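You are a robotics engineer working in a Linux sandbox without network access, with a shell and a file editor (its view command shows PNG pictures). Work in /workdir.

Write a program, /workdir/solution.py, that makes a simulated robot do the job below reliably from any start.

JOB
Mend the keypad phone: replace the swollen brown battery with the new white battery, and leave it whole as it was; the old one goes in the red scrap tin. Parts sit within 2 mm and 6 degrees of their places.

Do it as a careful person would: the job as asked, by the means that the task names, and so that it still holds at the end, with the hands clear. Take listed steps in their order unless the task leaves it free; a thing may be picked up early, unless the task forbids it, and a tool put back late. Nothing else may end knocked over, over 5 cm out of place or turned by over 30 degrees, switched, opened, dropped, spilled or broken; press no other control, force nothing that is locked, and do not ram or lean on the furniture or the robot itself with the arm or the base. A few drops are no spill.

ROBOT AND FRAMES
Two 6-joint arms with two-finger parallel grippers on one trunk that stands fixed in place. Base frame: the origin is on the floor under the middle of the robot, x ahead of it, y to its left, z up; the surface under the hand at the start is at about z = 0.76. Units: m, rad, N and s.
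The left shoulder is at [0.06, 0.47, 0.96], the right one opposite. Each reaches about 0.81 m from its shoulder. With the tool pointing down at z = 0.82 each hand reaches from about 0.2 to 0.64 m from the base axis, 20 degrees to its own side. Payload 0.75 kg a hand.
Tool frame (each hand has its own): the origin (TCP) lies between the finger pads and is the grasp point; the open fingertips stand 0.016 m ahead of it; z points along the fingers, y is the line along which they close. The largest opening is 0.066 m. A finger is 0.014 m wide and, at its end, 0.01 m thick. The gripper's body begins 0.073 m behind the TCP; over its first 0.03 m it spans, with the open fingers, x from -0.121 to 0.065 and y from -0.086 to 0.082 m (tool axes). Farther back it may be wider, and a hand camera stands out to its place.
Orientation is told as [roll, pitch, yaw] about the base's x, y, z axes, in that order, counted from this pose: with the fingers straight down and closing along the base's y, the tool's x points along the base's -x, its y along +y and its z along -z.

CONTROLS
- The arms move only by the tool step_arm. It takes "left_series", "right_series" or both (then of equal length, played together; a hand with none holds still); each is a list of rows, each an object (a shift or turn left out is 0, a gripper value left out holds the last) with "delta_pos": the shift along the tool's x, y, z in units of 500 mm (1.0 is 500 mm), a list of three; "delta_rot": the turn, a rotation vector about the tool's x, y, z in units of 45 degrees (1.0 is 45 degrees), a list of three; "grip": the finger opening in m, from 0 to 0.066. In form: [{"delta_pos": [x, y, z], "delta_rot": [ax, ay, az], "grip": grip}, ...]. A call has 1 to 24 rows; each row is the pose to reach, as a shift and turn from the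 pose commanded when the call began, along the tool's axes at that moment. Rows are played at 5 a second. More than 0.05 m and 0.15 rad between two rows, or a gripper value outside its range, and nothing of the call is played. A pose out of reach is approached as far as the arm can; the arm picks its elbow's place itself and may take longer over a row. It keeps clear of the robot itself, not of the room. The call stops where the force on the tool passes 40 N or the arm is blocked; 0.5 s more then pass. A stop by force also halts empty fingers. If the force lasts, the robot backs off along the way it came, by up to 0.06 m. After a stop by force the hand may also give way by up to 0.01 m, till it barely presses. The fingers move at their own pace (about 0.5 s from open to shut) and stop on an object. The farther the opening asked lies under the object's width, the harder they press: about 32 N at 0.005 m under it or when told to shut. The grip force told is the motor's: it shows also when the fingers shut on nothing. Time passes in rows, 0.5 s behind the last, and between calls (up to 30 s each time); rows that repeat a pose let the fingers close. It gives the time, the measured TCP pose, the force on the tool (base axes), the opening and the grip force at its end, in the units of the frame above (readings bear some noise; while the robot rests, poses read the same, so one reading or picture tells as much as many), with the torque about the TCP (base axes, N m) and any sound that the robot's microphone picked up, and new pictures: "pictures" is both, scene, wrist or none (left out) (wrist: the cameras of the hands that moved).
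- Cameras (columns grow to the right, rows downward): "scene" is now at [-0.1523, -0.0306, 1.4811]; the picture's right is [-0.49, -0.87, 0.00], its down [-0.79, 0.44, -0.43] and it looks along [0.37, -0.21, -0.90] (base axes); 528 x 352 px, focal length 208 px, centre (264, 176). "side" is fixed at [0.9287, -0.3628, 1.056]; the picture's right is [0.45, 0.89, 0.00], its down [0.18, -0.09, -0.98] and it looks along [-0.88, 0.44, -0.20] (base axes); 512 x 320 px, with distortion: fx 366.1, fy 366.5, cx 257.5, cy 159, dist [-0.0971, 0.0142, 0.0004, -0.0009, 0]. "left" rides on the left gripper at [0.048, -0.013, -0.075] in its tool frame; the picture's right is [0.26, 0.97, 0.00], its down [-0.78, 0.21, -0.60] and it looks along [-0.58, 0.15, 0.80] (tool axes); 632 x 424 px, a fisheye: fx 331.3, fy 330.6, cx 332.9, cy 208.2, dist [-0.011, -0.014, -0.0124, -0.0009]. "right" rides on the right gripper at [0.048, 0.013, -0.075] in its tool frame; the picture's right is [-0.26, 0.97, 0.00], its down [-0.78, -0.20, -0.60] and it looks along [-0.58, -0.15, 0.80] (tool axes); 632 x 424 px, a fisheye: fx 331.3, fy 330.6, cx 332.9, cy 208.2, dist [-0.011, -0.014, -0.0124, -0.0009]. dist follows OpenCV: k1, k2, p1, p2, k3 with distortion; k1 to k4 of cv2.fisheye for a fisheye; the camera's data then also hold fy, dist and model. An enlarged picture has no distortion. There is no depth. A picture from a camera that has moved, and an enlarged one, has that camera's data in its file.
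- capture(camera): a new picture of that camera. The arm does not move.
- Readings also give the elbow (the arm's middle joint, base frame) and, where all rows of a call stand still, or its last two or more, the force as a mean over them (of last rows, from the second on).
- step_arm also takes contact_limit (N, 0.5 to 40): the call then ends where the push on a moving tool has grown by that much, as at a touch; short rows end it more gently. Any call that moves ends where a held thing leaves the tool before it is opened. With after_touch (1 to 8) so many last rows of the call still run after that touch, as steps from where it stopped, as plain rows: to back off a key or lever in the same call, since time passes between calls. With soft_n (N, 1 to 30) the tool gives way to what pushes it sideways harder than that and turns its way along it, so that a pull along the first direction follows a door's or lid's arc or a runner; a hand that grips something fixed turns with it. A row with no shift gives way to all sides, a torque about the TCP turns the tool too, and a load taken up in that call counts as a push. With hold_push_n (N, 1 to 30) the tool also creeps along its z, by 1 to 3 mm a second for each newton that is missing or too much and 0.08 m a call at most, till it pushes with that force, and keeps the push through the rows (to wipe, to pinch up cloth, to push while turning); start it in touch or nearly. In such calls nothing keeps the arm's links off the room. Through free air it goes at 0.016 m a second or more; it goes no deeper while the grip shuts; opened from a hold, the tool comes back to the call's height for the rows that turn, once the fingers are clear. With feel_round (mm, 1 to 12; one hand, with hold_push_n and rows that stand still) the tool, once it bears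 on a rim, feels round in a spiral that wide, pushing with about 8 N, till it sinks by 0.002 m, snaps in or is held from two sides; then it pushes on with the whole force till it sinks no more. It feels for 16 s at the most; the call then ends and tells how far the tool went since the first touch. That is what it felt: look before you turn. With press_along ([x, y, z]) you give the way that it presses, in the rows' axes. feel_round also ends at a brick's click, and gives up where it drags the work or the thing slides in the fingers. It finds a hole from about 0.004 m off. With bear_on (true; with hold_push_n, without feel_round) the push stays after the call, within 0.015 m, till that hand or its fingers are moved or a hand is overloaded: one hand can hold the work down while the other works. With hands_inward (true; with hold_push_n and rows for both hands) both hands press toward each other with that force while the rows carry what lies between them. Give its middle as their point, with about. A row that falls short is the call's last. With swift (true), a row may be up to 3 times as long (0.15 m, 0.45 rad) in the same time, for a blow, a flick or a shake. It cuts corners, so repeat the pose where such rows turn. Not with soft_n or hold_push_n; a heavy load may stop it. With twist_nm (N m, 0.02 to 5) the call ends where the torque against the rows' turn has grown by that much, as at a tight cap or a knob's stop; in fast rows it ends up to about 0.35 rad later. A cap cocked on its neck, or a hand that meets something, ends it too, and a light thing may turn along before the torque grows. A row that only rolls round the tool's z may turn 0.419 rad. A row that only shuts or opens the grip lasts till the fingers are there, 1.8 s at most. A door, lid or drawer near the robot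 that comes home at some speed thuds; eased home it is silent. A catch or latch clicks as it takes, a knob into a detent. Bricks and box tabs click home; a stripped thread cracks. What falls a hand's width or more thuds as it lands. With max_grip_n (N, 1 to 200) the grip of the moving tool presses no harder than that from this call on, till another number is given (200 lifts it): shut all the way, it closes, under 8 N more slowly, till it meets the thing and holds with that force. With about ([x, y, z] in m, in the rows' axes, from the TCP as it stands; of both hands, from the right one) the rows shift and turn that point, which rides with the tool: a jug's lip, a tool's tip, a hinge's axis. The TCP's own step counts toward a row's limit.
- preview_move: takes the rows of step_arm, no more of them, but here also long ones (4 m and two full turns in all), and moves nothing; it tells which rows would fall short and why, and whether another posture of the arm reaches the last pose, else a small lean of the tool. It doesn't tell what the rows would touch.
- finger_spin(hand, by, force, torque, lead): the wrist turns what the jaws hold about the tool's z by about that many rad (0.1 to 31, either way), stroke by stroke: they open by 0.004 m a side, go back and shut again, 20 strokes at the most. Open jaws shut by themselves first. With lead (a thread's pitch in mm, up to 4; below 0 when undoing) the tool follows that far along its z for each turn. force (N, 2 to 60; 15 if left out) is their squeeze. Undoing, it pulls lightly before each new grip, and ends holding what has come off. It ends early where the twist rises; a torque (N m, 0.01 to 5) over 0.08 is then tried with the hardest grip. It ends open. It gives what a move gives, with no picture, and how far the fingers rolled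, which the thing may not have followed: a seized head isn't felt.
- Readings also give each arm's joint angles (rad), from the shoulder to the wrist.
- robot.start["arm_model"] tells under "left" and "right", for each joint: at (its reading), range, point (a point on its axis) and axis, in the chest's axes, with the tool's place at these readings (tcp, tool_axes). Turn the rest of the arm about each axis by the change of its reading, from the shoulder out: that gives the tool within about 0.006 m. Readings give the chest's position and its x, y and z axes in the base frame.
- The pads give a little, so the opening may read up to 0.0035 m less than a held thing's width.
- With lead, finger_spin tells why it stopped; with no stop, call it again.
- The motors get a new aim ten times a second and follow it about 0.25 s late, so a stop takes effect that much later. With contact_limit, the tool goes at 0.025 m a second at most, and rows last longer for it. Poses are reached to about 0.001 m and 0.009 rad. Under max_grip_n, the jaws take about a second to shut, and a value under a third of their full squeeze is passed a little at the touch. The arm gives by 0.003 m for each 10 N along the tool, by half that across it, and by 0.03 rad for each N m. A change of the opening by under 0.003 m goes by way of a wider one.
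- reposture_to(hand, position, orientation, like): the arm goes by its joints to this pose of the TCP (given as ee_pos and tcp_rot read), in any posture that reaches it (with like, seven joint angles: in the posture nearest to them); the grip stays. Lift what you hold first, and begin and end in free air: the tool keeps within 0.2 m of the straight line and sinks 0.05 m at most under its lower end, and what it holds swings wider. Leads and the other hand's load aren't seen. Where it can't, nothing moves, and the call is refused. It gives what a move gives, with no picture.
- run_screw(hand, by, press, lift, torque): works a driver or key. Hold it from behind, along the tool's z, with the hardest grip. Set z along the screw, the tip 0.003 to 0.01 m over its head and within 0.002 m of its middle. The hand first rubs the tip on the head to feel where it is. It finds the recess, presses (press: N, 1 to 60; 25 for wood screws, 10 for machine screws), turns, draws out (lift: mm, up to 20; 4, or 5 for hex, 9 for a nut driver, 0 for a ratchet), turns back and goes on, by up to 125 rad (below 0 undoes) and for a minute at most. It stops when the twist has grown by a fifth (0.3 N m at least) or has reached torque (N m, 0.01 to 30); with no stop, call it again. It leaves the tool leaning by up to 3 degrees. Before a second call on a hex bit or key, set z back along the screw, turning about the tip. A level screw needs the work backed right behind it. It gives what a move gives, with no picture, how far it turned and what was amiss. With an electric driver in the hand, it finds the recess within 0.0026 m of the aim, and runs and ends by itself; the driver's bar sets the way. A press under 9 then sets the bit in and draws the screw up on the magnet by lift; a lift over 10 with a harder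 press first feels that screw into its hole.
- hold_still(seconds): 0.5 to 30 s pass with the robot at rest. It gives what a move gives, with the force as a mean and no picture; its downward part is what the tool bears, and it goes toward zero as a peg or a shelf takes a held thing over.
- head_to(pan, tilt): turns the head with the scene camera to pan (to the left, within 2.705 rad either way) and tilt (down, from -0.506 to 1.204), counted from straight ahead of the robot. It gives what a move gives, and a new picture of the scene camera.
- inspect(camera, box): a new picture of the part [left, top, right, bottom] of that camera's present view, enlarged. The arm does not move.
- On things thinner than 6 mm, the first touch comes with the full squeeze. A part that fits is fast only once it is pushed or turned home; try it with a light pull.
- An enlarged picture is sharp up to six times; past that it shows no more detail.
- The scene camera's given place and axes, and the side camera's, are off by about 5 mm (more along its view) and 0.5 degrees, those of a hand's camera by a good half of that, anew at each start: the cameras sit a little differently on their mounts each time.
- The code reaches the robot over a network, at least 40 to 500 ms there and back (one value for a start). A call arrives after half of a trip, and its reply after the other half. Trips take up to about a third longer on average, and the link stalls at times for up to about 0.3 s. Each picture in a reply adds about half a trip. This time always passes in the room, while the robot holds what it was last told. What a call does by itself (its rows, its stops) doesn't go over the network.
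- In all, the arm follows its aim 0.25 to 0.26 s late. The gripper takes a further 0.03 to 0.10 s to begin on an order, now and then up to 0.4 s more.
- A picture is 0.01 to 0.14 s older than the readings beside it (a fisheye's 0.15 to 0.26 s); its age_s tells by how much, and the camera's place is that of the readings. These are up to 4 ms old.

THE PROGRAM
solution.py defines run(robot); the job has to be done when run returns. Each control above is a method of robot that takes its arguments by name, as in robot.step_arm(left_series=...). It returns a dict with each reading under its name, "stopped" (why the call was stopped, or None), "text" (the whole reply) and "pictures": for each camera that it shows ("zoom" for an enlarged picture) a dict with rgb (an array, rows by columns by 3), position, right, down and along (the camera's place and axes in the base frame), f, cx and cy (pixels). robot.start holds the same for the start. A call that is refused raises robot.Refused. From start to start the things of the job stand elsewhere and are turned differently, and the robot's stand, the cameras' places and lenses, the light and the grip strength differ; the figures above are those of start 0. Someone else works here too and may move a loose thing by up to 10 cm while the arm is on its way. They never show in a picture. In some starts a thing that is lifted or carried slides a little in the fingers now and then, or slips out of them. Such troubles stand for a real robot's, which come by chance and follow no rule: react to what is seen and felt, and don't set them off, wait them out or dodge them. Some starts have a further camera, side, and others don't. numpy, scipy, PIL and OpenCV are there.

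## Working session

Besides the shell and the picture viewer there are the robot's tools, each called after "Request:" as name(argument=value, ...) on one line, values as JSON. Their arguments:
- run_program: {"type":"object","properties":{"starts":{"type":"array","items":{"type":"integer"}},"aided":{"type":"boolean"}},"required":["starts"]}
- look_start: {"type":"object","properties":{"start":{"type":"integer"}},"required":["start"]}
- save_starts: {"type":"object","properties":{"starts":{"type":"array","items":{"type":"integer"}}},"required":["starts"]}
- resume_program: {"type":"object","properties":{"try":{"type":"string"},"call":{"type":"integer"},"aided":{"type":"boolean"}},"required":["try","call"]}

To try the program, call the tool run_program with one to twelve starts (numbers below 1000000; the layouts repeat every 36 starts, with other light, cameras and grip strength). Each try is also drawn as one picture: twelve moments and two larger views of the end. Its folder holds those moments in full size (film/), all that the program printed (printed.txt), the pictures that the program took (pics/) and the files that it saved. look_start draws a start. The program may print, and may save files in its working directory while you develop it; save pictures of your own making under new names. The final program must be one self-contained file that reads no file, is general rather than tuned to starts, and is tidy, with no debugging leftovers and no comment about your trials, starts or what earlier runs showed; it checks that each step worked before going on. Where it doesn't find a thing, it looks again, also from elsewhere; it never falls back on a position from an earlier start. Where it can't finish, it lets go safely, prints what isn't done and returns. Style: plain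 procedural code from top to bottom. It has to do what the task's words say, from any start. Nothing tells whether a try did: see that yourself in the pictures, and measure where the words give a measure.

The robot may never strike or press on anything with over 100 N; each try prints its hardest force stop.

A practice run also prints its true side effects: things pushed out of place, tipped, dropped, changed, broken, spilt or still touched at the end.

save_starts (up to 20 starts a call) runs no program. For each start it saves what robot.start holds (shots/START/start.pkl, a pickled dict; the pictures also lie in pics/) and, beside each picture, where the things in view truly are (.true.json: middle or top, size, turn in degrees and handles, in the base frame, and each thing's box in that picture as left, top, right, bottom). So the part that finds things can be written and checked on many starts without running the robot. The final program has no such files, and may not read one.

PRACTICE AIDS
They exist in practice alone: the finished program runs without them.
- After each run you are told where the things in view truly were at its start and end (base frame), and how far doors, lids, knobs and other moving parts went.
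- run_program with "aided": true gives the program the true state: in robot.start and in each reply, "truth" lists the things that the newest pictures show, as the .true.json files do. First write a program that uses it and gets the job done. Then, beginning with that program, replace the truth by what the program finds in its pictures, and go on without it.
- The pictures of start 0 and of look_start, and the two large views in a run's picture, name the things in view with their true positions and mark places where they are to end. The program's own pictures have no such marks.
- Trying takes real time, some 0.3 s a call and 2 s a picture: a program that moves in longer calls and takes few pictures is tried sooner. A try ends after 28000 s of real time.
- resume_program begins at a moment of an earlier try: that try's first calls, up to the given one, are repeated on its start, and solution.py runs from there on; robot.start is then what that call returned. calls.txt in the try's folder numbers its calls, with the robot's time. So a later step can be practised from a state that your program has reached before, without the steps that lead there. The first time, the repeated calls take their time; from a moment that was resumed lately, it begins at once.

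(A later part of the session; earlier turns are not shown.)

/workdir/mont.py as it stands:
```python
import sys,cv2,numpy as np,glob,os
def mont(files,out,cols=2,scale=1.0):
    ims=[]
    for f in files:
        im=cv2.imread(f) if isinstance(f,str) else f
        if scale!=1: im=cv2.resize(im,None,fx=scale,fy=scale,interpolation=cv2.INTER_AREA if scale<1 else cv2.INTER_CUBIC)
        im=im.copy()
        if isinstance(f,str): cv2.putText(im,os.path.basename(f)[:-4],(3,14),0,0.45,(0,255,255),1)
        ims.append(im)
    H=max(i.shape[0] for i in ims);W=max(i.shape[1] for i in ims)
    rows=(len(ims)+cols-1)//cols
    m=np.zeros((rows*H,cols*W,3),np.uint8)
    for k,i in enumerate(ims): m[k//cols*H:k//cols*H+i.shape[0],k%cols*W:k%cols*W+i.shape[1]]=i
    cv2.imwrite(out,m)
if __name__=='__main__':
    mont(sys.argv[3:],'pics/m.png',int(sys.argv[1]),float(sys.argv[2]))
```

```bash
cd /workdir && python3 mont.py 3 0.8 runs/029_start18/seen130.jpg runs/029_start18/seen141.jpg runs/029_start18/seen143.jpg runs/029_start18/seen146.jpg runs/029_start18/seen153.jpg runs/029_start18/seen161.jpg; grep "seen 1[2-7][0-9] \|close\|seated" runs/029_start18/out.txt | tail -70 | cut -c1-140
```

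```text
   seen 127 call 260 COVER 0.81 d [-0.47  0.36 -0.15  0.05 -0.04 -0.21]
   close left 0 [-0.19 -0.66  0.5  -0.22  0.    0.09]
   seen 128 call 264 COVER 0.892 d [-1.78  0.09 -0.46  0.04 -1.7  -0.14]
   seen 129 call 266 COVER 0.96 d [ 0.01  0.13 -0.13 -0.31  0.39 -0.07]
   seen 130 call 266 WITH_NEW 0.316 d [ 4.06  3.14 -0.48 11.02  0.9  13.91]
close_phone call 275
   seen 131 call 279 COVER 0.992 d [-1.29 -1.93 -1.23  0.43  2.91  3.01]
   seen 132 call 281 COVER 0.976 d [ 1.13 -0.55  0.7  -0.01 -0.51  0.1 ]
   close left 0.02 [-3.54  0.1  -1.6   0.08  1.04  0.02]
   seen 133 call 283 COVER 0.984 d [ 0.92  0.59 -0.66  0.08 -0.09  0.06]
   close left 0.009 [-2.54 -0.1  -1.39  0.09  0.48  0.07]
   seen 134 call 285 COVER 0.976 d [-0.01 -0.28  0.33 -0.09 -0.04 -0.12]
   close left 0.009 [-0.55  0.38 -1.18  0.22 -0.01 -0.08]
   seen 135 call 287 COVER 0.959 d [-0.02  0.39 -0.22  0.05  0.18  0.14]
   close left 0 [-0.9  -0.47  0.45 -0.14 -0.02 -0.08]
   seen 136 call 289 COVER 0.984 d [ 0.03 -0.53  0.35 -0.07 -0.11 -0.12]
   close left 0 [-1.85  0.43 -0.29 -0.    0.33 -0.03]
   seen 137 call 291 COVER 0.983 d [ 0.16  0.05 -0.53  0.01  0.04  0.04]
   close left 0 [-0.52 -1.09  1.12 -0.1   0.17 -0.17]
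   seen 138 call 293 COVER 0.976 d [ 0.16  0.02 -0.09 -0.02 -0.01 -0.05]
   close left 0 [ 0.46  0.08 -0.13 -0.01 -0.13 -0.2 ]
   seen 139 call 297 COVER 0.931 d [ 0.22  0.18 -0.35  0.   -0.69  0.07]
   seen 140 call 299 COVER 0.922 d [ 0.12  0.06 -0.03 -0.22  0.38 -0.03]
   seen 141 call 299 WITH_NEW 0.963 d [ 0.35 -2.16  4.04  0.82 -4.21  2.94]
   seen 142 call 301 COVER 0.941 d [-0.14 -0.04 -0.02  0.28 -0.25 -0.09]
   seen 143 call 301 WITH_NEW 0.512 d [-0.1   0.53 -1.75 -0.25  1.21  0.01]
   seen 144 call 301 WITH_NEW 0.977 d [ 1.24  0.8  -0.81  0.83  2.6   0.56]
   close left 0.021 [-0.43  0.04  0.68 -0.46 -3.18 -0.36]
   seen 145 call 303 COVER 0.931 d [ 0.11  0.03 -0.   -0.14  0.16  0.07]
   seen 146 call 303 WITH_NEW 0.192 d [-0.17 -0.58 -1.16  0.13  0.01 -0.56]
   seen 147 call 303 WITH_NEW 0.967 d [ 0.96 -0.56 -0.71  0.97  2.43 -0.04]
   close left 0.021 [ 1.14  1.38  0.74 -0.87 -2.68  0.08]
   seen 148 call 305 COVER 0.931 d [-0.02 -0.    0.03  0.    0.08  0.05]
   seen 149 call 305 WITH_NEW 0.961 d [ 0.16 -0.25 -1.01 -2.56  2.48 -0.6 ]
   close left 0.012 [ 0.74  0.14  2.47  2.61 -2.51  0.53]
   seen 150 call 307 COVER 0.842 d [-0.15 -0.08  0.28 -0.18 -0.23 -0.1 ]
   seen 151 call 307 WITH_NEW 0.957 d [ 0.29 -0.2  -1.72 -0.14 -0.75 -0.09]
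   close left 0.012 [-0.38  2.04 -2.54  0.52  0.43  0.43]
   seen 152 call 309 COVER 0.892 d [-0.02 -0.13  0.21  0.12  0.26  0.11]
   seen 153 call 309 WITH_NEW 0.919 d [ 0.81 -0.19  1.7  -0.11  0.29  0.  ]
   close left 0.012 [ 0.47  0.28 -2.94  0.3  -0.22  0.2 ]
   seen 154 call 311 COVER 0.881 d [ 0.09  0.16 -0.23 -0.21 -0.28 -0.13]
   seen 155 call 311 WITH_NEW 0.951 d [-1.55 -0.31  0.29  0.07  0.85 -0.04]
   close left 0.012 [ 1.48  1.66 -2.78 -0.01 -1.14  0.03]
   seen 156 call 313 COVER 0.941 d [ 0.04  0.05 -0.1   0.04 -0.06  0.05]
   seen 157 call 313 WITH_NEW 0.982 d [-0.02  0.27  0.66 -0.18  0.33 -0.11]
   close left 0.012 [ 0.03 -1.61  2.11 -0.13 -0.49  0.19]
   seen 158 call 315 COVER 0.851 d [-0.11 -0.1   0.12  0.04  0.01 -0.06]
   seen 159 call 315 WITH_NEW 0.951 d [ 0.49  0.68 -1.37  0.23 -0.54  0.16]
   close left 0.009 [-1.19  0.17  1.46 -0.16  0.63 -0.09]
   seen 160 call 317 COVER 0.891 d [ 0.05 -0.02  0.02  0.06  0.12  0.05]
   seen 161 call 317 WITH_NEW 0.95 d [-0.09 -0.97  1.67 -0.26  0.23 -0.1 ]
   close left 0.009 [ 1.13 -1.23  1.62 -0.11 -0.44  0.02]
   seen 162 call 319 COVER 0.901 d [-0.1  -0.1   0.16  0.07  0.11  0.03]
   seen 163 call 319 WITH_NEW 0.955 d [ 0.35  0.39 -1.97  0.2  -1.14  0.03]
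   close left 0.009 [-0.95  0.19  1.6   0.05  1.23  0.17]
   seen 164 call 321 COVER 0.861 d [ 0.02  0.    0.02 -0.03  0.04  0.02]
   seen 165 call 321 WITH_NEW 0.935 d [0.03 0.27 0.05 0.09 0.46 0.09]
   close left 0.009 [ 0.4  -0.01 -0.75 -0.16 -0.31  0.16]
   seen 166 call 323 COVER 0.95 d [ 0.08  0.15 -0.22 -0.12 -0.24 -0.09]
   seen 167 call 323 WITH_NEW 0.951 d [ 0.19  0.27  0.53 -0.07  0.46 -0.05]
   close left 0.009 [ 0.42 -0.39  0.84 -0.13 -0.59  0.14]
   seen 168 call 325 COVER 0.99 d [-0.13 -0.16  0.34  0.    0.2   0.11]
   seen 169 call 325 WITH_NEW 0.964 d [ 0.82  0.28 -1.39  0.19 -1.    0.45]
   seated [-0.21 -0.07  1.64 -0.31  1.26 -0.13]
   seen 170 call 328 WHOLE 0.806 d [-1.66 -0.04  1.24  0.05  0.73 -0.02]
   seen 171 call 331 WHOLE 0.967 d [-0.15 -0.21  0.06 -0.53 -1.03 -0.19]
   close left 0.005 [ 0.13 -0.11  0.15  0.52  1.06  0.07]
   seen 172 call 337 other 0.0 d [0. 0. 0. 0. 0. 0.]
   seen 173 call 337 COVER 0.958 d [-0.83  0.03 -0.33  0.05 -0.23 -0.08]
```

View /workdir/pics/m.png

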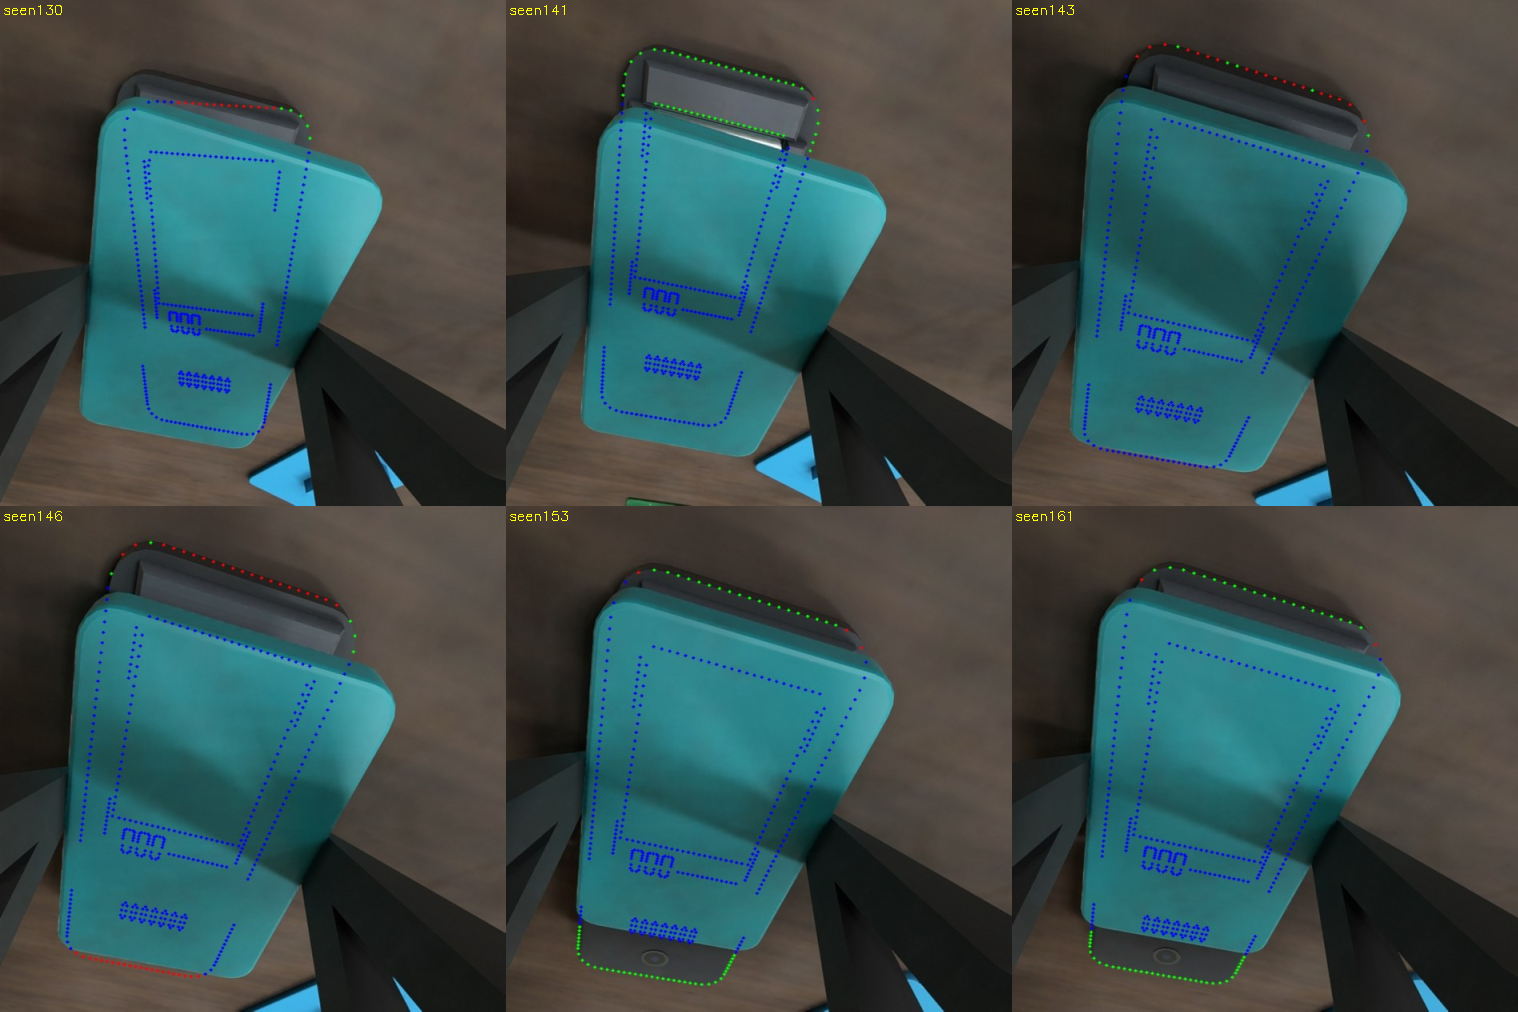

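```bash
cd /workdir && cat e24.py | head -40; grep "   call\|spy\|plan\|lags\|seated\|press\|battery\|cover\|^[a-z]" runs/029_start18/out.txt | grep -v truth | cut -c1-200 | head -120; cat runs/029_start18/printed.txt | tail -30 | cut -c1-250
```

```text
def run(robot):
    robot=Rec(robot); set_up(robot); rng=np.random.default_rng(0); D=[]
    for h in HANDS.values():
        home=frame([0.30,0.36*h['side'],0.98],DOWN)
        r=note(robot.reposture_to(hand=h['name'],position=home[:3,3].tolist(),orientation=[0,0,0],like=np.insert(joints_for(h,home),2,0).tolist())); h['aim']=home
        print(h['name'],gap(home,h['pose'])*1000,r['clock'])
    for h in HANDS.values():
        for p,pitch,yaw in (([0.33,0,0.85],0,0),([0.42,0.04*h['side'],0.85],-0.3,0.3),([0.35,0.15*h['side'],0.85],-0.6,-0.4)):
            G=tips_at(p,turn([0,0,yaw])@turn([0,pitch,0])); h['bias']=SAG
            move(robot,h,raised(G,0.04),0.04)
            for mode,hop in (('hop6',0.006),('hop12',0.012),('flat',0)):
                E=[]
                for k in range(9):
                    goal=frame(rng.normal(size=3)*0.0008)@G
                    move(robot,h,[raised(goal,hop),goal] if hop else goal,0.004,learn=True)
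                    E.append(gap(goal@frame(TIP),h['pose']@frame(TIP))*1000)
                E=np.array(E); print(h['name'],p,mode,'first',E[0,:3].round(1),'mean',E[2:,:3].mean(0).round(1),'sd',E[2:].std(0).round(1),'bias',(h['bias']*1000).round(0))
        move(robot,h,frame([0.30,0.36*h['side'],0.98],DOWN),0.04)
    dump()
open_phone call 0
eye left [ 0.58 -1.83 -5.13  0.12 -0.02 -0.19] 1.0
eye right [ 0.2  -0.76 -2.07  0.   -0.02 -0.02] 0.976
   spy tin (0.07, -0.42, 0) 0.28 0.693 [ 377.82 -126.95   -3.  ]
   spy phone (0.25, 0.1, -0.07) 0.28 0.907 [317.92  -9.09   3.  ]
   plan opening 0.56
   call 29 step_arm heard: pop
   lags [-1.65  0.63 -1.89 -0.78  2.29]
open_phone call 42
   spy tin (0.07, -0.42, 0) 0.02 0.691 [ 378.83 -126.92   -3.  ]
   spy phone (0.6, 0, 0.12) 0.02 0.84 [317.8   -8.76   4.05]
scrap_old_battery call 46
   spy tin (0.07, -0.42, 0) 0.02 0.691 [ 378.83 -126.82   -3.  ]
   spy phone (0.6, 0, 0.12) 0.02 0.841 [317.8   -8.76   4.05]
   spy phone (0.9, 0.11, -0.07) 0.02 0.658 [315.91  -9.05   4.05]
   plan old battery direct 0.0 right n-0.00 stop 0.306 right n-0.15
   lags [2.13 3.75 4.43 3.68 1.99 3.57 2.84 4.85]
scrap_old_battery call 73
   spy tin (0.07, -0.42, 0) 0.02 0.459 [ 377.88 -126.57   -2.45]
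   spy phone (0.6, 0, 0.12) 0.02 0.728 [317.68  -8.74   4.01]
   spy phone (0.9, 0.11, -0.07) 0.02 0.821 [315.45  -8.73   4.01]
   spy old battery (0.6, 0, 0.12) 0.02 0.706 [ 373.99 -125.36   64.84]
fit_new_battery call 77
   spy tin (0.07, -0.42, 0) 0.02 0.458 [ 377.87 -126.85   -2.45]
   spy phone (0.9, 0.11, -0.07) 0.02 0.822 [315.45  -8.73   4.01]
   spy phone (0.6, 0, 0.12) 0.02 0.767 [317.52  -8.74   4.01]
   spy new battery (0.6, 0, 0.12) 0.28 0.902 [423.55 175.6  -69.  ]
   plan new battery direct 0.024 left n-0.15 stop 0.107 left n-0.00
   lags [1.6  2.66 2.21 3.38 2.38 4.16]
fit_new_battery call 130
   spy tin (0.07, -0.42, 0) 0.02 0.457 [ 377.9  -126.15   -2.45]
   spy phone (0.9, 0.11, -0.07) 0.02 0.818 [315.47  -9.45   5.61]
   spy phone (0.6, 0, 0.12) 0.02 0.77 [317.61 -10.08   5.61]
   spy new battery (0.6, 0, 0.12) 0.02 0.917 [496.67 210.38 -71.45]
   plan new battery direct 0.025 left n-0.15 stop 0.195 left n-0.00
   lags [3.36 3.97 3.72 4.49 5.07 4.73 4.51 6.61]
fit_new_battery call 177
   spy tin (0.07, -0.42, 0) 0.02 0.456 [ 378.34 -126.39   -2.45]
   spy phone (0.9, 0.11, -0.07) 0.02 0.82 [314.89  -7.77   5.7 ]
   spy phone (0.6, 0, 0.12) 0.02 0.766 [317.03  -8.4    5.7 ]
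   spy new battery (0.6, 0, 0.12) 0.02 0.92 [378.67 210.1  -74.32]
   plan new battery direct 0.023 left n-0.15 stop 0.115 left n-0.00
fit_new_battery call 183
   spy tin (0.07, -0.42, 0) 0.02 0.457 [ 378.33 -126.66   -2.45]
   spy phone (0.9, 0.11, -0.07) 0.02 0.819 [314.89  -7.77   5.7 ]
   spy phone (0.6, 0, 0.12) 0.02 0.765 [317.03  -8.4    5.7 ]
   spy new battery (0.6, 0, 0.12) 0.02 0.058 [393.78 200.68 105.68]
   spy new battery (0.6, 0, 0.12) 0.13 0.917 [435.33 228.08 -74.32]
   plan new battery direct 0.023 left n-0.15 stop 0.126 left n-0.00
   seated [ 0.86 -0.39  0.2  -0.03 -0.07 -0.13]
   battery [ 1.26 -0.33 -3.98 -0.02  2.97 -0.06]
fit_new_battery call 242
   spy tin (0.07, -0.42, 0) 0.02 0.458 [ 378.31 -126.94   -2.45]
   spy phone (0.9, 0.11, -0.07) 0.02 0.698 [315.79  -9.47   5.84]
   spy phone (0.6, 0, 0.12) 0.02 0.883 [317.68  -8.27   5.84]
close_phone call 246
   spy tin (0.07, -0.42, 0) 0.02 0.457 [ 378.34 -126.26   -2.45]
   spy phone (0.6, 0, 0.12) 0.02 0.883 [317.68  -8.27   5.84]
   spy cover (0.45, 0.57, -0.08) 0.02 0.933 [308.18 134.84  50.83]
   plan cover direct 0.026 left n-0.15 stop 0.218 left n-0.00
   lags [-2.46 -0.17 -1.69  0.29]
close_phone call 275
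   spy tin (0.07, -0.42, 0) 0.02 0.457 [ 378.33 -126.51   -2.45]
   spy phone (0.6, 0, 0.12) 0.02 0.883 [317.68  -8.27   5.84]
   spy cover (0.45, 0.57, -0.08) 0.02 0.923 [482.03 208.66  48.  ]
   plan cover direct 0.026 left n-0.15 stop 0.152 left n-0.00
   seated [-0.21 -0.07  1.64 -0.31  1.26 -0.13]
   call 332 step_arm heard: snap
   press 5 snap [ 1.15  1.8  -0.58  0.29 -8.28 -0.01] [1.7, -3.8, 8.7]
   press 10 None [ 1.56  1.88 -0.4   0.32 -8.69  0.07] [0.4, -0.1, 15.4]
   press 15 None [ 1.36  1.85 -0.97  0.25 -8.65 -0.03] [0.0, 1.4, 19.3]
   press 20 None [ 1.54  1.9  -0.94  0.27 -8.7  -0.06] [1.6, -1.9, 26.4]
   cover [-0.83  0.03 -0.33  0.05 -0.23 -0.08]
the left hand does not get to its place at the phone
the left hand does not get to its place at the phone
the new battery is not where it was
the phone is not where it was
```

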